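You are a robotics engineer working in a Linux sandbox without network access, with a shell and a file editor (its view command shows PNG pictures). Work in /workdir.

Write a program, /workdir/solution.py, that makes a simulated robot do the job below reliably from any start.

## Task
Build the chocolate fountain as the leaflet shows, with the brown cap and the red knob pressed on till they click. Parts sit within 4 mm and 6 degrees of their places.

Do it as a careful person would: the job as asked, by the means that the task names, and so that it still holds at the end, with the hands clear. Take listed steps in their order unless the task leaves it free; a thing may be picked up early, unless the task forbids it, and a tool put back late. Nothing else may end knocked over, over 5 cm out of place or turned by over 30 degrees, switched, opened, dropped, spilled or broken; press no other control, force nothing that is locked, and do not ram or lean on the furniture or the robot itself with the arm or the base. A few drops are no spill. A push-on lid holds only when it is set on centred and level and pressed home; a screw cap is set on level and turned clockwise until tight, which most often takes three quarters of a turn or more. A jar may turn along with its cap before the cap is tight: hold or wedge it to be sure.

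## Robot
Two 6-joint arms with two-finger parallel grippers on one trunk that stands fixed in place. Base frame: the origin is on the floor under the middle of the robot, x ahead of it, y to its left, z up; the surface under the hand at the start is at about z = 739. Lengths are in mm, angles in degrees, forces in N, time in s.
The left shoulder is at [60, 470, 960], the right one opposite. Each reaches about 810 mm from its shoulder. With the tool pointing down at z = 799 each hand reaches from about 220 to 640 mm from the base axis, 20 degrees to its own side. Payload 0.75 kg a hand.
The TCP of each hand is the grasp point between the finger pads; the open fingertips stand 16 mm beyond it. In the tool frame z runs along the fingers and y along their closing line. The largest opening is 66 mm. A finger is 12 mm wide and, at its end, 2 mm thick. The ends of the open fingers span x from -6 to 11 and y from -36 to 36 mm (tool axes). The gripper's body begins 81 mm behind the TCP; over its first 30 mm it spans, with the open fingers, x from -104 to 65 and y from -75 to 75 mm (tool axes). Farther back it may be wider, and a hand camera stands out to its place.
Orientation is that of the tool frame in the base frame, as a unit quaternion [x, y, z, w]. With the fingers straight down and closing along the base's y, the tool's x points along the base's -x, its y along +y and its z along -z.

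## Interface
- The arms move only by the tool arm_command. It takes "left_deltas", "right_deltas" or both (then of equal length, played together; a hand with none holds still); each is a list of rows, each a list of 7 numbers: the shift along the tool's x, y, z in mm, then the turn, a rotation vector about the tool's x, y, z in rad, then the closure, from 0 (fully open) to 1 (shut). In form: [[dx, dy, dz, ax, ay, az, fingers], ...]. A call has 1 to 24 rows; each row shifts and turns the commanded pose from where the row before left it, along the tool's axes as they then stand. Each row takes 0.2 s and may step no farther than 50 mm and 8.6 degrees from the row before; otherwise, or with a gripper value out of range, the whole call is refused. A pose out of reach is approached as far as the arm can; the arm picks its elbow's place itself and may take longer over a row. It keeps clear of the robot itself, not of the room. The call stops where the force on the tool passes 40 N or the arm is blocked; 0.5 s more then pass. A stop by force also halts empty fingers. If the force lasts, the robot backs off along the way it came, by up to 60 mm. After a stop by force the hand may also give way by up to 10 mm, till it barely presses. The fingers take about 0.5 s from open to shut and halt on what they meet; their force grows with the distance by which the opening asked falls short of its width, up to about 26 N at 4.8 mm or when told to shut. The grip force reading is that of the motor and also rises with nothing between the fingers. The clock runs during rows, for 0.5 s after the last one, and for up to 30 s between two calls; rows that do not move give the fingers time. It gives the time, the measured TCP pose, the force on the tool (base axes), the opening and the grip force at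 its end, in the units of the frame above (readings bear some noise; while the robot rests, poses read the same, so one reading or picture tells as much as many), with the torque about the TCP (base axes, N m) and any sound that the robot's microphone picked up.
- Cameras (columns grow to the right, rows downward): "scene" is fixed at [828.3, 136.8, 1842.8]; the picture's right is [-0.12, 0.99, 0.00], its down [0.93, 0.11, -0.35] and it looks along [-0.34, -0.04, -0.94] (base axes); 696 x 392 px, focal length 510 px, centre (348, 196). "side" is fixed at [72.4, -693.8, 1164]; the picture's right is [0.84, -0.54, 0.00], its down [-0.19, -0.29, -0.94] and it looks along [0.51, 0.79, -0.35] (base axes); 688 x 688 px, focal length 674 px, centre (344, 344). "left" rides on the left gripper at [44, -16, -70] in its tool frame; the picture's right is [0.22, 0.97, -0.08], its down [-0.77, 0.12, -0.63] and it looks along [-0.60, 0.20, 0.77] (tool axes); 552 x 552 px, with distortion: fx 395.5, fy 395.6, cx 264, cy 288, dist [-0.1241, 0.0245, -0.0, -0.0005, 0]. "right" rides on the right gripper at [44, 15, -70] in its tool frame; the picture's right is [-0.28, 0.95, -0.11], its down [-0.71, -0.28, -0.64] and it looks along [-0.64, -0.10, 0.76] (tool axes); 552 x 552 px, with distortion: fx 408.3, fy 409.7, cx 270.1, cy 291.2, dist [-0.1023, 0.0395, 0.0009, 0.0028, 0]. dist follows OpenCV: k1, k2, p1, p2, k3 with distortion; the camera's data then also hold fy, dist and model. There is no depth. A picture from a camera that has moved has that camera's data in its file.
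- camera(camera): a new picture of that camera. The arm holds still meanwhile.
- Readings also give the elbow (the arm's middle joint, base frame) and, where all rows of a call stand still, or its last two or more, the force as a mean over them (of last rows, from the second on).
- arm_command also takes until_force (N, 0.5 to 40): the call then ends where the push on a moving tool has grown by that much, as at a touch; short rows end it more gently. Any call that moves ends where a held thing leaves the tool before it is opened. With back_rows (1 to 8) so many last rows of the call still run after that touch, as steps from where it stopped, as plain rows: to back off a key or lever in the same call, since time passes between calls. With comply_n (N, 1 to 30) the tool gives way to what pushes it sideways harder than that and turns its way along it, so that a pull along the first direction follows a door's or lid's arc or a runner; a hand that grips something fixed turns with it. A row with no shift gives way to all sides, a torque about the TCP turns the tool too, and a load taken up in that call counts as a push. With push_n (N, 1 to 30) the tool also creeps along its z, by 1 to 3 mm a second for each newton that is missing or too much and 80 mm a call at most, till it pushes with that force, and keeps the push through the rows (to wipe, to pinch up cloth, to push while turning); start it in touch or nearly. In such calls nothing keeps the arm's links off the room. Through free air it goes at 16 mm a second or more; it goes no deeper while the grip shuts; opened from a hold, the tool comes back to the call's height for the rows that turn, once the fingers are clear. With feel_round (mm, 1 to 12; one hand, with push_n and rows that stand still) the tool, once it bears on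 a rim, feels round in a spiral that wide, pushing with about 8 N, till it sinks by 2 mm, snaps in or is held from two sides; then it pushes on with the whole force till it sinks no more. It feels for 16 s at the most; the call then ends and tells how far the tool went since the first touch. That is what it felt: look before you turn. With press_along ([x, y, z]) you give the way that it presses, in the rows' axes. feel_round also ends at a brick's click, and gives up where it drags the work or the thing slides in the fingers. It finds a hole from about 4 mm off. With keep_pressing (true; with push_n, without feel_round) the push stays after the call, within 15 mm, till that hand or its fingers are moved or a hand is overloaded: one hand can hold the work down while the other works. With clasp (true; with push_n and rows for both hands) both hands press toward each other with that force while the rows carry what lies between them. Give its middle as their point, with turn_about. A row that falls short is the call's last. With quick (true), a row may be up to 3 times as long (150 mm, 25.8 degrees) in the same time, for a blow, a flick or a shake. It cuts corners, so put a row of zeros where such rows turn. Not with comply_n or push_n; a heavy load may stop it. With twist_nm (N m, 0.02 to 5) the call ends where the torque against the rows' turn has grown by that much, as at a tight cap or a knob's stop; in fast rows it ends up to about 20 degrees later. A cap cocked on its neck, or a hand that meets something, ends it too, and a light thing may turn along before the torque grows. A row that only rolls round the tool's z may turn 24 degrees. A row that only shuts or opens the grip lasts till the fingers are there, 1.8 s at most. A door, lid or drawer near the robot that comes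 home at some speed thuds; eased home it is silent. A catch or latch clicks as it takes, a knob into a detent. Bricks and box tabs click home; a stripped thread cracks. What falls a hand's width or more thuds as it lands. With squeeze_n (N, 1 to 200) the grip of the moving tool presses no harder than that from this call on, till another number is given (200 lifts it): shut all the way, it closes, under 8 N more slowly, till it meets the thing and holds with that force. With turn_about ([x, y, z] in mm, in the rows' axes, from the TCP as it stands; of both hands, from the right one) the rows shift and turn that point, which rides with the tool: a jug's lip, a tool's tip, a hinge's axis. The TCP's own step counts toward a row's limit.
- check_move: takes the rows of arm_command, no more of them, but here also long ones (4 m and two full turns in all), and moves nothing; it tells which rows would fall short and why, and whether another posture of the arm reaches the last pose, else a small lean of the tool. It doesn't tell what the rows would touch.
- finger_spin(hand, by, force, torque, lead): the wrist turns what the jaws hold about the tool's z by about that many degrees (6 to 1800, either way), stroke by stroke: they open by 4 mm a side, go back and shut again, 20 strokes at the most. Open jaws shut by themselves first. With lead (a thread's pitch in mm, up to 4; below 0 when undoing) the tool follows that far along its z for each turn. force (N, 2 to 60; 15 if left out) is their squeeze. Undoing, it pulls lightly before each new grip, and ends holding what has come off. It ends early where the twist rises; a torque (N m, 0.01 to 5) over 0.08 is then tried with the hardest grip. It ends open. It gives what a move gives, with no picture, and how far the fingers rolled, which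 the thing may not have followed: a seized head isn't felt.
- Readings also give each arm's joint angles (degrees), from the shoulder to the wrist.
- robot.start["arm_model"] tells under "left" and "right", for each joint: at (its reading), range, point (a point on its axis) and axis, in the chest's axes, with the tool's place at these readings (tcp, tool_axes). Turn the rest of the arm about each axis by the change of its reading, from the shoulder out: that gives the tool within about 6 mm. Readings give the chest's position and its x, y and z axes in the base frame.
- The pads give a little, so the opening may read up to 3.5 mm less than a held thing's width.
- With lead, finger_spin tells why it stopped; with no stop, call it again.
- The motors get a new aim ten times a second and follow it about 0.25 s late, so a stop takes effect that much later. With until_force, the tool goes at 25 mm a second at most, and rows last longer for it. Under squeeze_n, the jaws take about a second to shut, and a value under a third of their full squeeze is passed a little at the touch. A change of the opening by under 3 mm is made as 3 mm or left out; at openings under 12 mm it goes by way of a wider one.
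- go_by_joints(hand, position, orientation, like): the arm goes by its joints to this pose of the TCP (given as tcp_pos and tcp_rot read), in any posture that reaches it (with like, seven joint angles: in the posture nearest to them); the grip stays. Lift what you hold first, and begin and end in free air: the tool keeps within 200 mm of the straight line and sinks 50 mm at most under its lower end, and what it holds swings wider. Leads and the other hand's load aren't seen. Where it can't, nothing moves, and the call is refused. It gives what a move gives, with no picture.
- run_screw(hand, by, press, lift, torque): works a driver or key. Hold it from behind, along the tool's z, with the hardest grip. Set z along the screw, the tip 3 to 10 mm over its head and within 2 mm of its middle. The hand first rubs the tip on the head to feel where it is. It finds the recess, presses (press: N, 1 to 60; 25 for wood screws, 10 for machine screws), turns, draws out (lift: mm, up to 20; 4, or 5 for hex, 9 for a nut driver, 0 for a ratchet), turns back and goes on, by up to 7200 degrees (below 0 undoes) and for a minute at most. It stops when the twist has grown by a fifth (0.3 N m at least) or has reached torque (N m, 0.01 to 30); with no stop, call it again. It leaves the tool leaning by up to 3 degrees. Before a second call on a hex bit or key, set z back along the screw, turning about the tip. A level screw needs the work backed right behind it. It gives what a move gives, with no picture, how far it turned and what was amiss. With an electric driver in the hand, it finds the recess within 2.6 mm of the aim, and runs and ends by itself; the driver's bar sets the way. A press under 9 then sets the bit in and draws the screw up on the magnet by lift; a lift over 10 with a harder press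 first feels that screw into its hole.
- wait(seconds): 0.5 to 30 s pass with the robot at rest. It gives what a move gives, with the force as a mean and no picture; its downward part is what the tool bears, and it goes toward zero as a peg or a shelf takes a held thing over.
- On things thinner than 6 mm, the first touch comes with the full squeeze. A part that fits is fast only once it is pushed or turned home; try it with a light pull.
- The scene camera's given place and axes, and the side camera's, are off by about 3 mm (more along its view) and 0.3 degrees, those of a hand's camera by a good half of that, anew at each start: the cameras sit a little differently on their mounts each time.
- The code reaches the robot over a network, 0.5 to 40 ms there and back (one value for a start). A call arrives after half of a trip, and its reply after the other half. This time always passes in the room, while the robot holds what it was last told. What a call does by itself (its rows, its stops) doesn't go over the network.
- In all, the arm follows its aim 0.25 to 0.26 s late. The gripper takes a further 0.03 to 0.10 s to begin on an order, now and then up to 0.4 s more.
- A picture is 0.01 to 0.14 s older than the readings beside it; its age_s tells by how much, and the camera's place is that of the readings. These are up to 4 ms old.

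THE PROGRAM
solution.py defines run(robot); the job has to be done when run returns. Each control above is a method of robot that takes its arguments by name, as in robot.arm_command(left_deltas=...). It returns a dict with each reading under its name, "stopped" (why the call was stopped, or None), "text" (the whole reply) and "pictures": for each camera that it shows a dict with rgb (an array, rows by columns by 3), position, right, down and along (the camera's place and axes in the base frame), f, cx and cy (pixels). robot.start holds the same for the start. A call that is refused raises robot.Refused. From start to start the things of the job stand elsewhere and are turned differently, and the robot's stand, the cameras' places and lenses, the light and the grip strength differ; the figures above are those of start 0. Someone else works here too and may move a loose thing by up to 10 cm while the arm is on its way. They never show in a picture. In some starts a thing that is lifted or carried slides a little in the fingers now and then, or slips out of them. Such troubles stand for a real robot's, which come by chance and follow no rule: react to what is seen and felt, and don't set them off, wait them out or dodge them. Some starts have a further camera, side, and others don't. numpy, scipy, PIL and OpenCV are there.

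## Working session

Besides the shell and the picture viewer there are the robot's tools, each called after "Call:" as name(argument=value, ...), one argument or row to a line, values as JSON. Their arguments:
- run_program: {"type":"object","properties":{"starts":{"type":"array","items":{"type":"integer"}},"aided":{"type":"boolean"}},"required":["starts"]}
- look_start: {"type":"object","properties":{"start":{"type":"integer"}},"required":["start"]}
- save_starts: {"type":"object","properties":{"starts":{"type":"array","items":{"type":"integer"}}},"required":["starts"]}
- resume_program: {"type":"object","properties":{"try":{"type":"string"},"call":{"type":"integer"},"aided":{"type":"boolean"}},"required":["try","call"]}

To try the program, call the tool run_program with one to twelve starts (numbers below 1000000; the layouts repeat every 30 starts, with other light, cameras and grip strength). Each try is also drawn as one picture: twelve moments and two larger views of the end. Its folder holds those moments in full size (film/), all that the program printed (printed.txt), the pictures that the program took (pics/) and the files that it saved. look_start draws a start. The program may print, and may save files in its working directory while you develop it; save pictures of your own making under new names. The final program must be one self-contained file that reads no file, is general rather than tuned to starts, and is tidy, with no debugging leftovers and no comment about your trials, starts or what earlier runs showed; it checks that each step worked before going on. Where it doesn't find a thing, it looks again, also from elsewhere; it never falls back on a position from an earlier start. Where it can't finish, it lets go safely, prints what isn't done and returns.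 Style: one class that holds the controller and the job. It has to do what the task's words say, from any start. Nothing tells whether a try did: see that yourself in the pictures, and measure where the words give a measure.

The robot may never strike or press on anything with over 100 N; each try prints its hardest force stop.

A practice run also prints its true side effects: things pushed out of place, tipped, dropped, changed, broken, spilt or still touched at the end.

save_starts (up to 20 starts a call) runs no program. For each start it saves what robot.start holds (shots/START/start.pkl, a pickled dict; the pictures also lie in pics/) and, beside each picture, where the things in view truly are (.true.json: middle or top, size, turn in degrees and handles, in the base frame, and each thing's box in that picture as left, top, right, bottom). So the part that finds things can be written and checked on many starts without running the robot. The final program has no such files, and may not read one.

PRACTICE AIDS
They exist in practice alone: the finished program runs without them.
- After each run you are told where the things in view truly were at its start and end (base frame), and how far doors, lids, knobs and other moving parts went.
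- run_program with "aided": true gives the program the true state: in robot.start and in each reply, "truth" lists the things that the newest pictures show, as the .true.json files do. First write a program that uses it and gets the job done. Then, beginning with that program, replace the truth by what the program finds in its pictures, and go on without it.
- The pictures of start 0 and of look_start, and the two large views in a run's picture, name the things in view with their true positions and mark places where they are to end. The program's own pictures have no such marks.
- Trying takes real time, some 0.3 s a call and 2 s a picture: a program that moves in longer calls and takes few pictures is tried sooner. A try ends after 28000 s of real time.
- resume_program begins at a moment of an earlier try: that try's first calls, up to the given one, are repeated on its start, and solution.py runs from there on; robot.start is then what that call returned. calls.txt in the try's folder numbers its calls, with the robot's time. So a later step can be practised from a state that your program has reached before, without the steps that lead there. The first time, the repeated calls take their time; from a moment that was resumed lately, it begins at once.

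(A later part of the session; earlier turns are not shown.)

```bash
cd /workdir; cat src/f_job.py
```

```text
    # ------------------------------------------------------------ handling parts

    def look(self, hand, *things):
        """Takes a picture and measures the things in it, after what bears them and the base as landmarks."""
        view, order = self.picture(hand), [self.thing("base")]
        for thing in [thing.carrier for thing in things if thing.carrier not in (None, *HANDS)] + list(things):
            order += [thing] * (thing not in order)
        view.matches = dict(zip(order, self.study(view, order)))
        return view

    def check_hold(self, hand):
        """Raises Stuck if the fingers have lost the part."""
        part = self.held(hand)
        if part and self.gap(hand) < 0.25 * part.step.width:
            self.lose(part, "it is not between the fingers")

    def lose(self, thing, why):
        """Takes a thing off the map till it is found again."""
        self.attach(thing, None, shift(z=-2000) @ self.pose(thing), (0, 0, 0, 0))
        thing.lost = True
        raise Stuck(why)

    def confirm(self, hand, part):
        """Measures the part in a new picture, and raises Stuck if it isn't there."""
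        match = self.look(hand, part).matches[part]
        if match and not match.good:
            self.lose(part, "it is not where it was")
        part.score = match.score if match else 0.0

    def track(self, part, *others, left_at=()):
        """Looks at a held part. If it fits less well than before, finds out how it has slid in the fingers."""
        hand, pose = part.carrier, self.pose(part)
        view = self.look(hand, part, *others)
        match = view.matches[part]
        if match is None or match.score > max(0.5, part.score - 0.12):
            return
        spread, before = (2, 4, 6, 10 * (part.kind == "auger")), self.snapshot()
        slides = np.arange(-8, part.height - part.step.grip + 14, 8)
        guesses = [(hand, shift(z=-slide) @ pose, spread) for slide in slides]
        part.score = self.likeliest(part, guesses + [(*place, (2, 0.5, 0.5, 0)) for place in left_at], [view])
        if part.score < max(0.5, match.score + 0.1):
            self.restore(before)
            part.score = match.score
        if part.carrier != hand:
            raise Stuck("it has stayed behind")

    def take(self, part, stance):
        """Grips the part in the stance, and lifts it."""
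        hand = stance.hand
        self.park(OTHER[hand])
        grip = inv(self.pose(part)) @ stance.tool
        self.travel(hand, self.solve(hand, stance.tool @ shift(z=-STANDOFF)), stance.gap)
        for back, tolerance in ((22, 3.0), (6, 2.0)):
            self.loosen(part, (1, 0, 0, 0))
            self.confirm(hand, part)
            self.reach(hand, self.pose(part) @ grip @ shift(z=-back), tolerance, 2)
        self.reach(hand, self.pose(part) @ grip, 1.0)
        place = part.carrier, self.pose(part)
        self.close_on(hand, part)
        self.confirm(hand, part)
        if stance.rise:
            self.reach(hand, shift(z=stance.rise) @ self.tool(hand), 8, 2)
            self.check_hold(hand)
            self.slacken(part, 1, 3)
            self.track(part, left_at=[place])

    def slacken(self, part, slide, swing):
        """Allows for a held part's sliding and swinging between the pads."""
        to_part = adjoint(inv(part.local) @ shift(3.5, 0, 10))
        spread = np.r_[slide, slide / 4, slide, np.array([0.4, 1, 0.4]) * swing * DEG]
        if part.step.wall:
            spread[3] = swing * DEG
        if part.kind != "auger":
            to_part[5] = 0
        self.cov[part.slot, part.slot] += to_part @ np.diag(spread ** 2) @ to_part.T

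    @staticmethod
    def grip_on(part):
        """The tool's pose in a held part's frame, that frame turned about its axis to face the tool's way."""
        grip = inv(part.local)
        return turn(Z, np.arctan2(grip[X, Y], grip[Y, Y]) / DEG) @ grip

    def watch(self, hand, targets, across=None, other=None):
        """Brings the hand's camera to bear on the target points. False if it can't."""
        for q in self.viewpoints(hand, targets, across, other)[:4]:
            with suppress(Stuck):
                self.travel(hand, q, FULL_GAP)
                return True
        return False

    def aim(self, part, site, heading):
        """What the held part lacks sideways and in tilt, where its lead is, and its foot's height."""
        entry, seat, height = self.entry(site), self.seat(site), self.pose(part)[Z, 3]
        foot = entry + (seat - entry) * np.clip((entry[Z] - height) / max(entry[Z] - seat[Z], 60), 0, 1)
        goal = shift(*foot[:2], height) @ turn(Z, heading) @ self.grip_on(part)
        lead = moved(part.local, np.array([[0, 0, site.lead * self.scale]]))[0]
        return *self.error(part.carrier, goal, lead), height

    def sink(self, part, site, heading, height, stride, search=(), push=4.0):
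        """Lowers the held part's foot to the height, steering it along the host's axis. False if it is blocked.

        Once the command is `push` beyond where it bears on something, it jiggles by the radii in search.
        """
        hand, slack, search = part.carrier, 0.0, list(search)
        for _ in range(40):
            step, rotation, point, foot = self.aim(part, site, heading)
            if foot < height + 1:
                return True
            step *= np.clip(norm(step[:2]) / 3, 0.4, 0.9)
            step[Z] = -np.clip(foot - height, 2.4, stride) * (slack < push)
            if slack > push and not search:
                return False
            expected = self.nudge(hand, step, 0.5 * rotation, point, stride / 2.5)
            if slack > push:
                self.jiggle(hand, point, search.pop(0))
            self.check_hold(hand)
            slack = max(0.0, slack - expected[Z] - 1.2 * (foot - self.pose(part)[Z, 3]))
        return False

    def likeliest(self, thing, guesses, views):
        """Settles on the guess (carrier, pose, spread) that the views bear out best, and gives its score."""
        before = self.snapshot()

        def try_out(guess):
            self.restore(before)
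            self.attach(thing, *guess)
            matches = [match for view in views for match in self.study(view, [thing]) if match]
            return sum(match.score * match.share for match in matches) / (0.05 + sum(match.share for match in matches))

        return try_out(max(guesses, key=try_out))

    def close_on(self, hand, part):
        pose = self.pose(part)
        self.set_gap(hand, 0)
        swing = 1.5 + 0.06 * part.radius * bool(part.step.wall)
        self.attach(part, hand, pose, (swing, 0.7, 1.5, 10 * (part.kind == "auger")))
        self.check_hold(hand)

    def seated(self, part, cameras):
        """Sees where a part that was let go has come to rest. True if it sits in its place."""
        base, seat = self.thing("base"), self.seat(part.step)
        pose, spin = self.pose(part), 20 * (part.kind == "auger")
        home, way = upright(pose, *seat), pose[Z, 3] - seat[Z]
        guesses = [(base, home, (1.2, 1.5, 1.5, spin)), (base, pose, (1.5, 2, 5, spin)),
                   (base, shift(z=way / 2) @ home, (1.2, 1 + way / 3, 4, spin)),
                   (base, shift(*self.entry(part.step) - seat) @ home, (2, 3, 5, spin))]
        if self.likeliest(part, guesses, [self.look(camera, self.thing(part.step.host)) for camera in cameras]) < 0.42:
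            self.lose(part, "it hasn't stayed on")
        miss = to_twist(inv(home) @ self.pose(part))
        return abs(miss[Z]) < 2.7 and norm(miss[3:5]) < 4.5 * DEG

    def press(self, hand, goal, point, force, limit=FULL_PUSH):
        """Pushes the tool's point straight down till it bears with that force at the goal, or something clicks.

        On the way there it pushes no harder than the limit; under a limit that isn't the full push, it also jiggles.
        """
        lead, clicks, height = self.lead(hand), self.clicks, np.inf
        for _ in range(30):
            step, rotation, here = self.error(hand, goal, point)
            load = np.array(self.reading[hand + "_force"])
            if self.clicks > clicks or self.reading["stopped"] or norm(load) > FULL_PUSH + 1:
                break
            if load[Z] > (force if step[Z] > -1.5 else limit):
                break
            jacobian = self.jacobian(hand, here)
            give = jacobian @ (jacobian[Z] / DEG / STIFFNESS) if load[Z] > 7 else np.eye(6)[Z]
            self.nudge(hand, step * (0.7, 0.7, 0) - 3 * give[:3], 0.5 * rotation - 3 * give[3:], here, 2)
            if limit < FULL_PUSH and load[Z] > 10 and here[Z] > height - 0.7:
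                self.jiggle(hand, here, 1.2)
            height = here[Z]
        self.relax(hand, lead)

    def tamp(self, hand, part, limit):
        """Presses a part that has stuck on its way home with the fingertips on its top, nearer to its high side."""
        tool, pose, seat = self.tool(hand), self.pose(part), self.seat(part.step)
        profile = part.pieces[0].profile * self.scale
        radii, heights = profile[profile[:, 1] == profile[:, 1].max()].T
        level = turn(Z, np.arctan2(-tool[X, Y], tool[Y, Y]) / DEG)
        tilt = np.arctan2(-tool[Z, X], -tool[Z, Z]) / DEG
        tip = np.array([np.interp(tilt, (-4, 4), (-4.5, 10)), 0, 16])
        top = moved(pose, np.array([[0, 0, heights[0]]]))[0]
        aside = -np.clip(0.6 * pose[:3, Z] @ level[:3, X] / DEG, -0.35 * radii.mean(), 0.35 * radii.mean())
        start, goal = (shift(*np.transpose([top, seat + (0, 0, heights[0])])) @ level @ shift(aside)
                       @ turn(Y, 180 - tilt) @ shift(*-tip))
        self.reach(hand, shift(z=12) @ start, 2, point=tip)
        self.set_gap(hand, 0 if radii.min() == 0 else 2 * min(radii.mean() - 1.25, radii.min() + 1.2))
        self.reach(hand, shift(z=5 + radii.mean() * norm(pose[:2, Z])) @ start, 1, point=tip)
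        self.press(hand, goal, tip, *(FULL_PUSH, FULL_PUSH) if part.step.click else (10, limit))

    def observe(self, part, cameras):
        """Measures a held part against its host."""
        base, host = self.thing("base"), self.thing(part.step.host)
        for camera in cameras[:-1]:
            match = self.look(camera, part, host).matches[base]
            if match and match.share > 0.25 and match.score < 0.3:
                self.lose(base, "the base is not where it was")
        self.track(part, host)

    def insert(self, part, stance, cameras, targets, postures):
        """Brings a part that hovers over its host down onto it, lifting it again if it is blocked."""
        hand, site, observer = part.carrier, part.step, cameras[0]
        for _ in range(4):
            self.observe(part, cameras)
            if self.pose(part)[Z, 3] < self.entry(site)[Z] + 12:
                self.reach(hand, shift(z=self.entry(site)[Z] + HOVER - self.pose(part)[Z, 3]) @ self.tool(hand), 4)
                self.observe(part, cameras)
            for above in (13, 6):
                self.sink(part, site, stance.heading, self.entry(site)[Z] + above, above / 2.5, push=8)
                self.observe(part, cameras)
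                if above > 6 and part.height > 100 and observer != hand:
                    self.watch(observer, targets, self.entry(site) - self.eye(observer), postures)
                    self.observe(part, cameras)
            lead = self.lead(hand)
            done = self.sink(part, site, stance.heading, self.entry(site)[Z] - site.depth, 2.5, (1.5, 2.5, 3.5))
            self.slacken(part, 0.5, 2)
            if site.host != "base":
                self.loosen(self.thing(site.host), (0.2, 0, 0.5, 0))
            self.observe(part, cameras)
            if done:
                self.sink(part, site, stance.heading, self.seat(site)[Z] + stance.drop, 6, (1.5, 2.0))
            if done and site.click:
                goal = shift(z=self.seat(site)[Z] - self.pose(part)[Z, 3] - 4) @ self.tool(hand)
                self.press(hand, goal, part.local[:3, 3], 0)
            self.relax(hand, lead)
            if done:
                return
            self.reach(hand, shift(z=HOVER) @ self.tool(hand), 4)
        raise Stuck("it is blocked")

    def put(self, part):
        """Sets a held part in its place, while the other hand's camera looks on."""
        hand, site, clicks = part.carrier, part.step, self.clicks
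        host = self.thing(site.host)
        if part.kind == "cap":
            guide = self.thing("guide")
            self.attach(host, guide, shift(*self.pose(guide)[:2, 3], self.seat(host.step)[Z]), (0.5, 1, 0, 0))
        stance, = self.put_stances(hand, part, self.grip_on(part)[None])
        if np.isinf(stance.cost):
            raise Stuck("it can't be set in as it is held")
        postures = self.solve(hand, np.array([shift(z=stance.rise - stance.drop) @ stance.tool, stance.tool,
                                              stance.tool @ shift(z=-STANDOFF)]))
        self.travel(hand, postures[0])
        self.slacken(part, 1, 2)
        self.track(part, host)
        rim = turn(Z, np.arange(0, 360, 30))[:, :3, X] * min(part.radius + 2, 26)
        targets = np.vstack([rim + self.entry(site) + (0, 0, z) for z in (-8, 0, 8)])
        cameras = [OTHER[hand]] * self.watch(OTHER[hand], targets, self.entry(site) - self.eye(hand), postures) + [hand]
        self.insert(part, stance, cameras, targets, postures)
        if part.kind == "auger":
            part.pieces = SHAPES["auger tip"]
        for limit in (18, 22, 26, 30, 30, 30)[:6 if part.kind == "seal" else 2 * (part.kind != "basin")] + (0,):
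            self.attach(part, self.thing("base"), self.pose(part), (0, 0, 0, 0))
            self.back_off(hand, stance.gap)
            if site.host != "base":
                self.loosen(host, (0.3, 0, 0.3, 0))
            if self.seated(part, cameras) and (self.clicks > clicks or not site.click):
                return
            if limit:
                self.tamp(hand, part, limit)
        raise Stuck("it doesn't go home")

    def back_off(self, hand, gap):
        self.set_gap(hand, max(gap, self.gap(hand)))
        self.reach(hand, self.tool(hand) @ shift(z=-STANDOFF), 10, 2)

    def set_down(self, part, spots):
        """Stands a held part on the first of the spots that its hand can reach."""
        hand = part.carrier
        for spot in spots:
            stance, = self.take_stances(hand, part, self.grip_on(part)[None], spot)
            if np.isfinite(stance.cost):
                break
        else:
            raise Stuck("it can't be set down as it is held")
        self.park(OTHER[hand])
        self.travel(hand, self.solve(hand, shift(z=stance.rise) @ stance.tool))
        self.slacken(part, 1, 2)
        self.look(hand, part)
        site = step(part.kind, 0, 0, 0, "base", 0, at=(inv(self.pose(self.thing("base"))) @ spot)[:2, 3] / self.scale)
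        self.sink(part, site, stance.heading, spot[Z, 3] + 10, 12, push=8)
        lead = self.lead(hand)
        self.sink(part, site, stance.heading, spot[Z, 3] - 20, 3, push=3)
        self.relax(hand, lead)
        pose = self.pose(part)
        self.attach(part, None, upright(pose, *pose[:2, 3], spot[Z, 3]), (2, 0, 0, 0))
        self.back_off(hand, stance.gap)
        self.look(hand, part)

    def locate(self, part):
        """Finds a part again that isn't where it was, looking near that place first."""
        last, views = self.pose(part)[:2, 3], []
        stops = [(hand, x + ahead, y + aside, tilt) for hand, (x, y, tilt), (ahead, aside)
                 in product(HANDS, SURVEY, ((0, 0), (50, -80)))]
        stops.sort(key=lambda stop: norm(last - (stop[1] + 110 + 5 * stop[3], stop[2] * SIDE[stop[0]])))
        for hand, *stop in stops:
            goal = self.overhead(hand, *stop)
            if np.isinf(self.strain(goal)) or self.clearance(hand, goal[None], FULL_GAP, other=())[0] < 30:
                continue
            self.park(OTHER[hand])
            self.travel(hand, goal, FULL_GAP)
            views.append(self.look(hand))
            if len(views) > 1:
                self.prepare(views)
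                found = self.find(part.kind, views)
                if found and found.score > 0.55:
                    part.lost = False
                    self.attach(part, None, self.pose(found), (4, 0, 0, 0))
                    for view in views:
                        self.study(view, [part])
                    return
        raise Stuck("it is not to be found")

    def install(self, part):
        """Does one step of the leaflet, beginning it anew where something goes wrong."""
        for _ in range(8):
            for thing in self.things:
                if thing.lost:
                    self.locate(thing)
            if part.carrier in HANDS:
                self.set_down(part, self.free_spots(part))
            _, stance, spot = self.plan(part)
            if stance is None or np.isinf(stance.cost):
                raise Stuck("no hand can bring it to its place")
            try:
                self.take(part, stance)
                if spot is None:
                    return self.put(part)
                self.set_down(part, [spot])
            except Stuck as trouble:
                print(f"The {part.kind}: {trouble}.")
                if part.carrier not in HANDS:
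                    self.back_off(stance.hand, stance.gap)
        raise Stuck("it has gone wrong too often")

    def draw_base(self, place):
        """Slides the base to the place by its spindle."""
        base = self.thing("base")
        way = place[:3, 3] - self.pose(base)[:3, 3]
        stance = self.drag_stance(way)
        self.take(base, stance)
        hand, start = stance.hand, self.pose(base)
        tool, lead = self.tool(hand), self.lead(hand)
        for _ in range(30):
            step, rotation, here = self.error(hand, shift(*way) @ tool, (3.5, 0, 8))
            ahead = step @ unit(way)
            if ahead < 2 or self.reading["stopped"]:
                break
            self.nudge(hand, 0.6 * (step - unit(way) * ahead) + unit(way) * min(ahead, 5), rotation / 2, here, 2.5)
        self.relax(hand, lead)
        x, y = start[:2, 3] + (self.tool(hand) - tool)[:2, 3]
        self.attach(base, None, upright(start, x, y, self.table), (5, 0, 0, 8))
        self.back_off(hand, stance.gap)
        self.confirm(hand, base)

    def make_room(self):
        """Moves at the outset what would be out of reach once the tower stands."""
        place = self.arrange()
        if place is not None:
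            self.reserved = [(self.thing("base"), place)]
            for part in self.in_the_way(place):
                self.put_by(part)
            self.draw_base(place)
            self.reserved = []
        for part in self.parts:
            with self.built_up_to(part):
                cost = self.plan(part)[0]
            if cost > RELAY_COST + 4 and part.kind != "auger":
                self.put_by(part, cost)

    def put_by(self, part, limit=np.inf):
        cost, stance, spot = self.plan(part, early=True)
        if cost < limit - 1:
            self.take(part, stance)
            self.set_down(part, [spot, *self.free_spots(part)])

    def run(self):
        done = 0
        try:
            self.survey()
            self.make_room()
            for part in self.parts:
                self.install(part)
                done += 1
        except (Stuck, self.robot.Refused) as trouble:
            left = [entry.kind for entry in (self.parts or STEPS)[done:]]
            print(f"Stopped at the {left[0]}: {trouble}. Not done: {', '.join(left)}.")
        for hand in HANDS:
            with suppress(Stuck, self.robot.Refused):
                if self.held(hand):
                    self.set_down(self.held(hand), self.free_spots(self.held(hand)))
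                self.park(hand)


def run(robot):
    FountainJob(robot).run()
```

```bash
cd /workdir; cat src/a_head.py; cat dev/wrap.py
```

```text
"""Builds the chocolate fountain with two arms.

The hand cameras find the parts by their outlines. One Kalman filter holds the
poses of all things together with the errors of the arms' readings, and every
picture refines it. Lengths are in mm, angles in degrees, poses are 4 x 4
matrices and twists are (shift, rotation vector in rad).
"""
from contextlib import contextmanager, suppress
from itertools import combinations, product
from types import SimpleNamespace as Record

import cv2
import numpy as np
from numpy.linalg import inv, norm
from scipy.spatial import ConvexHull
from scipy.spatial.transform import Rotation

X, Y, Z = 0, 1, 2
DEG = np.pi / 180


def shift(x=0.0, y=0.0, z=0.0):
    """Pose(s) of a translation."""
    step = np.stack(np.broadcast_arrays(x, y, z), -1)
    pose = np.tile(np.eye(4), step.shape[:-1] + (1, 1))
    pose[..., :3, 3] = step
    return pose


def turn(axis, angle):
    """Pose(s) of a rotation about a coordinate axis."""
    angle = np.asarray(angle) * DEG
    i, j = (axis + 1) % 3, (axis + 2) % 3
    pose = np.tile(np.eye(4), angle.shape + (1, 1))
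    pose[..., i, i] = pose[..., j, j] = np.cos(angle)
    pose[..., j, i] = np.sin(angle)
    pose[..., i, j] = -np.sin(angle)
    return pose


def from_twist(twist):
    pose = shift(*twist[:3])
    pose[:3, :3] = cv2.Rodrigues(np.array(twist[3:6], float))[0]
    return pose


def to_twist(pose):
    return np.r_[pose[:3, 3], Rotation.from_matrix(pose[:3, :3]).as_rotvec()]


def adjoint(pose):
    """Matrix that takes a twist from the pose's own axes to the outer ones."""
    matrix = np.zeros((6, 6))
    matrix[:3, :3] = matrix[3:, 3:] = pose[:3, :3]
    matrix[:3, 3:] = np.cross(pose[:3, 3], pose[:3, :3].T).T
    return matrix


def moved(pose, points):
    return points @ np.swapaxes(pose[..., :3, :3], -1, -2) + pose[..., None, :3, 3]


def unit(vectors):
    return vectors / (norm(vectors, axis=-1, keepdims=True) + 1e-12)


def wrapped(angle):
    return (angle + 180) % 360 - 180


def upright(pose, x, y, z):
    """The pose set level at a place, with its turn about the vertical kept."""
    return shift(x, y, z) @ turn(Z, np.arctan2(pose[Y, X], pose[X, X]) / DEG)


def lathe(*profile, at=(0, 0), solid=True, pitch=0):
    """A piece turned about z; its (r, z) profile runs outwards, up and inwards.

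    One that isn't solid is a hole; one with a pitch is a screw's flight within that profile.
    """
    profile, at = np.array(profile, float), np.r_[at, 0.0]
    (_, low), (radius, high) = profile.min(0), profile.max(0)
    return Record(profile=profile, at=at, solid=solid, pitch=pitch, field=None,
                  extent=at + [(-radius, -radius, low), (radius, radius, high)])


def bore(radius, low, high):
    """Profile of a hole with chamfered ends, from the top down."""
    return (radius + 1, high), (radius, high - 1), (radius, low + 1), (radius + 1, low)


def ring(inner, outer, height):
    return lathe((inner + 1, 0), (outer, 0), (outer, height), *bore(inner, 0, height))


def tier(rim, low, high):
    return lathe((rim, 0), (low, 6.1), (high, 12.25), (23.5, 18.4), (23.5, 28), *bore(18.7, 15.3, 28), (23.5, 15.3))


def convex(*corners):
    """A convex piece with its face planes and sharp edges."""
    hull = ConvexHull(np.array(corners, float))
    edges = [hull.points[np.delete(hull.simplices[i], k)]
             for (i, k), j in np.ndenumerate(hull.neighbors)
             if i < j and hull.equations[i, :3] @ hull.equations[j, :3] < 0.999]
    return Record(profile=None, planes=np.unique(hull.equations.round(6), axis=0),
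                  edges=np.array(edges), faces=hull.points[hull.simplices], solid=True,
                  extent=np.array([hull.min_bound, hull.max_bound]))


def box(xs, ys, zs):
    return convex(*product(xs, ys, zs))


# The arms.
HANDS = ("left", "right")
OTHER = {"left": "right", "right": "left"}
SIDE = {"left": 1, "right": -1}
SHOULDER = {hand: np.array([60.0, 470.0 * SIDE[hand], 960.0]) for hand in HANDS}
UPPER_ARM, FOREARM, WRIST_TO_TCP, ELBOW_OFFSET = 305.85, 300.0, 199.75, 11.23
JOINT_LOW = np.array([-170, -95, 28, -150, 8, -165])
JOINT_HIGH = np.array([170, 69.5, 160, 150, 121, 165])
FULL_GAP = 66.0
SAG = 7.0  # the tool comes to rest about this far under its command
PLAY = np.array([0.19, 0.52, 0.22, 0, 0, 0])  # friction holds a joint till its command is this far ahead
STIFFNESS = np.array([5000, 4700, 2700, 1500, 3000, 1500])  # N mm for each degree
LEEWAY = np.r_[0.3, 0.3, 0.7, np.array([0.6, 0.6, 1.2]) * DEG]  # errors of a fine move that weigh alike
STANDOFF = 55.0  # from here an open hand goes straight in, and to here it backs off
FULL_PUSH = 34.0
RELAY_COST = 5.0  # what setting a part down and taking it anew weighs against strained postures
HOVER = 22.0  # a part is brought this high over its host

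# The gripper in the tool frame; a finger's y counts outwards from its pad.
FINGER_SILHOUETTE = np.array([(-21.1, 4.87, -40), (-1.29, -0.34, 15.48), (8.62, -0.09, 15.72),
                              (8.11, 2.3, 15.84), (20.17, 24.05, -40)])
FINGER = [
    convex(*product((-2, 9.3), (0, 3), (16,)), (-26, 6, -52), (25, 4, -52), (-26, 28, -52), (24, 30, -52)),
    box((-32, 24), (7, 34), (-72, -43)),
]
PALM = [
    box((-24, 19), (-76, 76), (-100, -72)),
    box((-35, 35), (-36, 36), (-200, -100)),
    convex(*product((-110, -60), (-25, 25), (-140, -92)), *product((-35,), (-25, 25), (-160, -120))),
]
CAMERA_BODY = box((-9, 9), (-9, 9), (-22, -2))
FOREARM_BODY = box((-34, 34), (-34, 34), (-240, 30))
ROBOT_SHELF = box((-200, 175), (-700, 700), (780, 905))

# How far the readings may be off: joints, arm base, camera mount, and a rest
# that changes with the posture.
JOINT_ERROR = np.array([0.8, 0.8, 0.8, 2.5, 2.5, 2.5]) * DEG
FOOT_ERROR = np.r_[4, 4, 4, np.array([0.4, 0.4, 0.1]) * DEG]
MOUNT_ERROR = np.r_[2, 2, 4, np.full(3, 0.2 * DEG)]
WOBBLE_ERROR = np.r_[np.full(3, 0.35), np.full(3, 0.1 * DEG)]
ARM_ERROR = np.r_[JOINT_ERROR, FOOT_ERROR, MOUNT_ERROR, WOBBLE_ERROR]
JOINTS, FOOT, MOUNT, WOBBLE = (
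    {hand: slice(24 * i + k, 24 * i + k + 6) for i, hand in enumerate(HANDS)} for k in (0, 6, 12, 18))
TABLE, SCALE, FIRST_THING = 48, 49, 50

# The things at their nominal size, each standing on z = 0.
HUB, PIN, RECESS = (-45.86, 0.0), (81.35, -38.5), (81.33, 32.75)
SHAPES = {
    "base": [
        lathe((65.3, 22.35), (65.3, 57.2), (61.5, 61.3), (14.35, 61.3), (14.35, 85.8),
              (12.04, 88.5), (7.07, 88.5), (4.5, 78), (0, 78), at=HUB),
        lathe((3.6, 22.35), (3.6, 30.9), (2.5, 32.2), (0, 32.2), at=PIN),
        lathe((21.55, 22.35), (21.54, 22.35), (21.54, 9.4), (0, 9.4), at=RECESS, solid=False),
        box((-118, 118), (-72.2, 72.2), (2, 22.35)),
    ],
    "basin": [lathe((15.13, 0), (56.3, 0), (75, 11.5), (82.6, 32.4), (79.7, 32.4), (72.7, 13.5),
                    (55.3, 3.1), (15.13, 3.1), (15.13, 0))],
    "seal": [ring(15, 24.06, 9.55)],
    "tube": [lathe((15, 0), (25.8, 0), (25.8, 5), (17.9, 5), (17.9, 128.4), (16.5, 131.2), (14.9, 131.2), (15, 0))],
    "long spacer": [ring(18.7, 23.5, 32.8)],
    "short spacer": [ring(18.7, 23.5, 24.05)],
    "large tier": [tier(63.5, 56.9, 50.6)],
    "medium tier": [tier(50.9, 45.5, 40.4)],
    "small tier": [tier(39.4, 35.15, 31.1)],
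    "crown": [lathe((19.8, 0), (23.65, 0), (23.65, 9), (27.95, 25), (24.9, 25), *bore(18.8, 0, 11.3))],
    "auger": [lathe((0, 0), (3.87, 0), (3.87, 166.8), (2.7, 168.6), (0, 168.6)),
              lathe((0, 14), (13.1, 14), (13.1, 120), (0, 120), pitch=18.05)],
    "auger tip": [lathe((3.87, 110), (3.87, 166.8), (2.7, 168.6), (0, 168.6))],
    "guide": [lathe((4.5, 0), (12.8, 0), (12.8, 5.65), (17.5, 5.65), (17.5, 8.4), (9.1, 8.4),
                    (9.1, 28.9), (4.5, 28.9), (4.5, 0))],
    "cap": [lathe((4, 0), (10.45, 0), (10.45, 15.9), (6.75, 20.25), (0, 20.25))],
    "cup": [lathe((0, 0), (20, 0), (20, 67.4), (17, 67.4), (17, 3), (0, 3))],
    "knob": [lathe((4, 0), (15.3, 0), (15.3, 14.5), (13.6, 16.45), (0, 16.45))],
    "block": [box((-33.7, 33.7), (-33.7, 33.7), (0, 57.1)),
              lathe((14.31, 57.1), (14.3, 57.1), (14.3, 6), (0, 6), solid=False)],
}


def looks(*circles, bright=(0.35, 9), red=(0, 1.35), yaws=(), centre=(0, 0), slides=(0,)):
    """What gives a thing away: its level circles (r, z), with slides squares, and its colour against the table's."""
    return Record(circles=circles, colour=np.array([bright, red]), yaws=yaws, centre=centre, slides=slides)


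GRID_CORNER, GRID_SHAPE = np.array([150.0, -700.0]), (390, 740)  # the table in cells of 2 mm
LOOKS = {
    "base": looks((65.3, 57.2), (61.5, 61.3), (13, 87), yaws=range(0, 360, 5), centre=HUB),
    "basin": looks((82.6, 32.4), (79.7, 32.4), (15.13, 3.1)),
    "large tier": looks((63.3, 0), (23.55, 28), (19.6, 28)),
    "tube": looks((25.9, 4.8), (17.9, 131), (15, 131)),
    "cup": looks((20, 0), (20, 67.4), (17, 67.4)),
    "seal": looks((24.06, 9.7), (15.1, 9.7), (24.06, 0), red=(1.7, 9)),
    "knob": looks((15.3, 0), (15.3, 14.5), (13.6, 16.45), red=(1.7, 9)),
    "block": looks((33.7, 57.1), (33.7, 0), red=(1.05, 2), yaws=range(0, 90, 6), slides=range(-28, 29, 4)),
    "medium tier": looks((50.8, 0), (23.55, 28), (19.6, 28)),
    "small tier": looks((39.3, 0), (23.55, 28), (19.6, 28)),
    "long spacer": looks((23.5, 32.8), (19, 32.8), (23.5, 0), bright=(0, 0.62)),
    "short spacer": looks((23.5, 24.05), (19, 24.05), (23.5, 0), bright=(0, 0.62)),
    "guide": looks((17.5, 8.4), (9.1, 28.9), (4.5, 28.9), bright=(0.95, 9)),
    "cap": looks((10.45, 0), (10.45, 15.9), (6.75, 20.25), bright=(0, 0.65), red=(1.2, 2.4)),
    "crown": looks((27.9, 25), (24.9, 25), (19.2, 9.9), (23.8, 0)),
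}

# Where each hand looks over the table from: x, y on its own side, and the tool's outward tilt.
SURVEY = [(220, 330, 0), (220, 140, 0), (350, 130, 0), (470, 170, 12), (360, 320, 0),
          (500, 350, 12), (500, 530, 12), (370, 520, 0), (230, 510, 0)]
SURVEY_HEIGHT, PARKED = 1010.0, (260, 440, 0)


def step(kind, width, grip, seat, host="tube", mouth=131.2, *, pad=8.0, floor=0.0, wall=None, lead=0.0, depth=7.0,
         drop=0.0, at=HUB, click=False):
    """One step of the leaflet.

    The part is taken where it is `width` wide, at its height `grip` but not below `floor`, by the
    pads' point at tool z `pad`; with `wall` (radius, lean) it is pinched there. Its height `lead`
    meets the `host` at that one's height `mouth`, and its foot ends at the base's point `at` and
    height `seat`. It is threaded once it is `depth` past the mouth, and may slide the last `drop` by itself.
    """
    return Record(**locals())


STEPS = [
    step("basin", 3, 24, 61.8, "base", 88.5, wall=(77.5, 19.5), drop=3),
    step("seal", 9, 6, 65.3, "base", 88.5, wall=(19.5, 0), pad=14, floor=2, depth=3, drop=28),
    step("tube", 35.8, 95, 75, "base", 88.5, pad=4),
    step("long spacer", 47, 25, 80, pad=10, drop=50),
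    step("large tier", 47, 25, 97.5, pad=12, floor=17.5, lead=15.3, drop=35),
    step("short spacer", 47, 15, 125.4, drop=20),
    step("medium tier", 47, 25, 134.3, pad=12, floor=17.5, lead=15.3, drop=10),
    step("short spacer", 47, 15, 162.4, drop=10),
    step("small tier", 47, 25, 171.6, pad=12, floor=17.5, lead=15.3, drop=3),
    step("crown", 52, 17, 199.5, depth=4),
    step("auger", 7.7, 158, 76, lead=14, drop=20),
    step("guide", 18.2, 22, 200.6, "auger", 168.6, pad=11, drop=28),
    step("cap", 20.9, 12, 234.2, "auger", 168.6, pad=11, depth=3, drop=8, click=True),
    step("cup", 40, 55, 9.4, "base", 22.35, at=RECESS, drop=6),
    step("knob", 30.6, 10, 23, "base", 32.2, at=PIN, pad=11, depth=3, drop=3, click=True),
]
SPINDLE = step("base", 28.7, 74, 0, floor=62)


class Thing(Record):
    """A thing in the room, told from others by identity."""

    __eq__, __ne__, __hash__ = object.__eq__, object.__ne__, object.__hash__


class Stuck(Exception):
    """A move or a step can't be done as planned."""
import sys,pickle,os,time,traceback,re
sys.path.insert(0,'/workdir/dev')
import job
from job import *
from off import overlay,NAME
np.set_printoptions(suppress=True,precision=1,linewidth=220)
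LOG=None
def log(*a):
    global LOG
    if LOG is None: LOG=open('log.txt','w')
    print(' '.join(map(str,a)).replace('\n',' ')[:420],file=LOG,flush=True)
class Proxy:
    def __init__(s,r,n=0): s.r=r; s.n=n; s.start=r.start; s.Refused=r.Refused; s.truth={}; s.note(r.start)
    def note(s,o):
        if o.get('truth'):
            s.truth=o['truth']; K=s.__dict__.setdefault('known',{})
            for t in s.truth:
                old=K.setdefault(t['name'],[]); c=np.array(t['centre'])
                if len(old)>=1+(t['name']=='short spacer') and min(norm(c-x) for x in old)>4 and NAME.get(t['name'],t['name'])!=s.__dict__.get('busy'): log('  MOVED',t['name'],min(old,key=lambda x:norm(c-x)),c,t['tilt'])
                if not old or min(norm(c-x) for x in old)>1: old.append(c)
    def __getattr__(s,name):
        f=getattr(s.r,name)
        def g(**k):
            o=f(**k); s.n+=1; s.note(o)
            if name=='camera': p=o['pictures'][k['camera']]; s.pic=(k['camera'],dict(p,rgb=cv2.imencode('.png',np.asarray(p['rgb'],np.uint8))[1]))
            if name=='arm_command':
                h='left' if 'left_deltas' in k else 'right'; rows=k[h+'_deltas']
                ex=[l for l in o['text'].split('\n') if l.strip() and not re.match(r'(t|left_.*|right_.*|chest .*|stops so far|.* joints allow.*):',l)]
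                log('   #%d t%.0f %s %dr'%(s.n,o['t'],h[0],len(rows)),np.array(o[h+'_tcp_pos']),'F',np.array(o[h+'_force']),'gap',o[h+'_finger_gap'],o[h+'_grip_force'],{a:b for a,b in k.items() if 'deltas' not in a} or '',o['stopped'] or '',' '.join(ex)[:200])
            return o
        return g
class Logged(FountainJob):
    def study(s,view,things):
        M=super().study(view,things)
        if s.parts and not getattr(s,'mute',0):
            n=s.robot.n
            log('   #%d look %s:'%(n,view.camera[0]),'; '.join('%s %s'%(t.kind,'-' if m is None else '%s%.2f sh%.2f sp%.0f su%.0f %s %s'%('' if m.good else 'BAD ',m.score,m.share,m.spread,m.surprise,m.twist[:3],np.degrees(m.twist[3:5]))) for t,m in zip(things,M)))
            os.makedirs('ov',exist_ok=True); cv2.imwrite('ov/%03d.jpg'%n,overlay(s,view,1.5,things,False),[1,90])
            s.dump('ov/%03d.pkl'%n,light=True)
        return M
    def dump(s,f,light=False):
        d=dict(s.__dict__); d.pop('robot'); d['reading']={k:v for k,v in s.reading.items() if k!='pictures'}; d['truth']=s.robot.truth
        if light: d['pic']=s.robot.pic
        class P(pickle.Pickler):
            def persistent_id(_,o):
                if type(o) is list:
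                    for k,v in SHAPES.items():
                        if o is v: return k
        P(open(f,'wb')).dump(d)
    def load(s,f):
        class U(pickle.Unpickler):
            def persistent_load(_,k): return SHAPES[k]
        s.__dict__.update(U(open(f,'rb')).load())
    def build(s,first,last=99):
        for part in s.parts[first:last]:
            if part.carrier in HANDS:
                try: s.put(part); continue
                except Stuck: pass
            s.install(part)
        for h in HANDS: s.park(h)
    def tell(s,part):
        T=s.robot.truth or []
        B=[t for t in T if t['name']=='fountain base']
        if B: s.robot.base=B[0]
        if not T: return
        b=s.robot.base; F=shift(*b['centre'][:2],b['foot_top_z'][0])@turn(Z,b['yaw']); at=np.r_[part.step.at,0]*s.scale
        P=s.pose(part); h=part.height*s.scale/2; est=(P@shift(z=h))[:3,3]-moved(s.pose(s.thing('base')),at[None])[0]-(0,0,h)
        C=[(np.array(t['centre'])-moved(F,at[None])[0]-(0,0,h),t) for t in T if NAME.get(t['name'],t['name'])==part.kind]
        if C:
            d,t=min(C,key=lambda c:norm(c[0]-est))
            log('  TRUE',part.kind,d/s.scale,'tilt',t['tilt'],'yaw',round((t['yaw']-b['yaw'])%36),'est',est/s.scale,'tilt %.1f'%np.degrees(np.arccos(min(1,P[2,2]))))
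def traced(name,ck=False,tell=False):
    f=getattr(FountainJob,name,None)
    if f is None: return
    def show(a):
        if isinstance(a,Record) and hasattr(a,'camera'): return 'view'
        if isinstance(a,Record): return a.kind if hasattr(a,'kind') else ' '.join('%s=%s'%(k,show(v)) for k,v in vars(a).items() if np.ndim(v)==0)+(' tilt=%.0f'%np.degrees(np.arctan2(a.grip[0,2],-a.grip[2,2])) if hasattr(a,'grip') else '')
        if isinstance(a,np.ndarray): return str(a[:3,3]) if a.shape==(4,4) else str(a) if a.size<8 else '..'
        if isinstance(a,(tuple,list)): return '('+', '.join(map(show,a[:5]))+')'
        return '%.2f'%a if isinstance(a,float) else str(a)
    def g(s,*a,**k):
        if name!='aim': log(('' if ck else '  ')+name.upper(),'@%d'%s.robot.n,*map(show,a),*['%s=%s'%(x,show(y)) for x,y in k.items()])
        if ck: os.makedirs('ck',exist_ok=True); s.dump('ck/%d.pkl'%s.robot.n)
        if name=='likeliest': s.mute=1
        if name in ('close_on','put'): s.robot.busy=a[-1].kind
        if name in ('locate','take'): s.robot.busy=None
        try: r=f(s,*a,**k); s.mute=0
        except Stuck as e: log('  STUCK in',name,e); raise
        if name=='aim': log('    aim',r[0][:2],np.degrees(r[1]),'over entry %.1f seat %.1f'%(r[3]-s.entry(a[1])[2],r[3]-s.seat(a[1])[2]))
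        elif r is not None: log('  ->',name,show(r))
        if name=='likeliest':
            for i,v in enumerate(a[2][::-1]): cv2.imwrite('ov/%03d.jpg'%(s.robot.n-i),overlay(s,v,1.5,[a[0]],False),[1,90])
        if tell: s.tell(a[0])
        return r
    setattr(Logged,name,g)
for n in 'take put'.split(): traced(n,True,True)
for n in 'install locate make_room draw_base set_down'.split(): traced(n,True)
for n in 'travel reach sink watch aim plan close_on jiggle likeliest tamp press'.split(): traced(n)
traced('seated',tell=True)
def go(robot,body=None,ck=None):
    j=Logged(Proxy(robot,int(os.path.basename(ck)[:-4]) if ck else 0))
    if ck: j.load(ck); [t.__dict__.setdefault("lost",False) for t in j.things]; j.reading=robot.start if 'left_tcp_pos' in robot.start else j.reading
    try: body(j) if body else j.run()
    except Exception as e: log(repr(e) if isinstance(e,Stuck) else traceback.format_exc()); print(traceback.format_exc().split("\n")[-2])
    log('END calls',j.robot.n,'t',j.reading['t']); j.dump('end.pkl')
```

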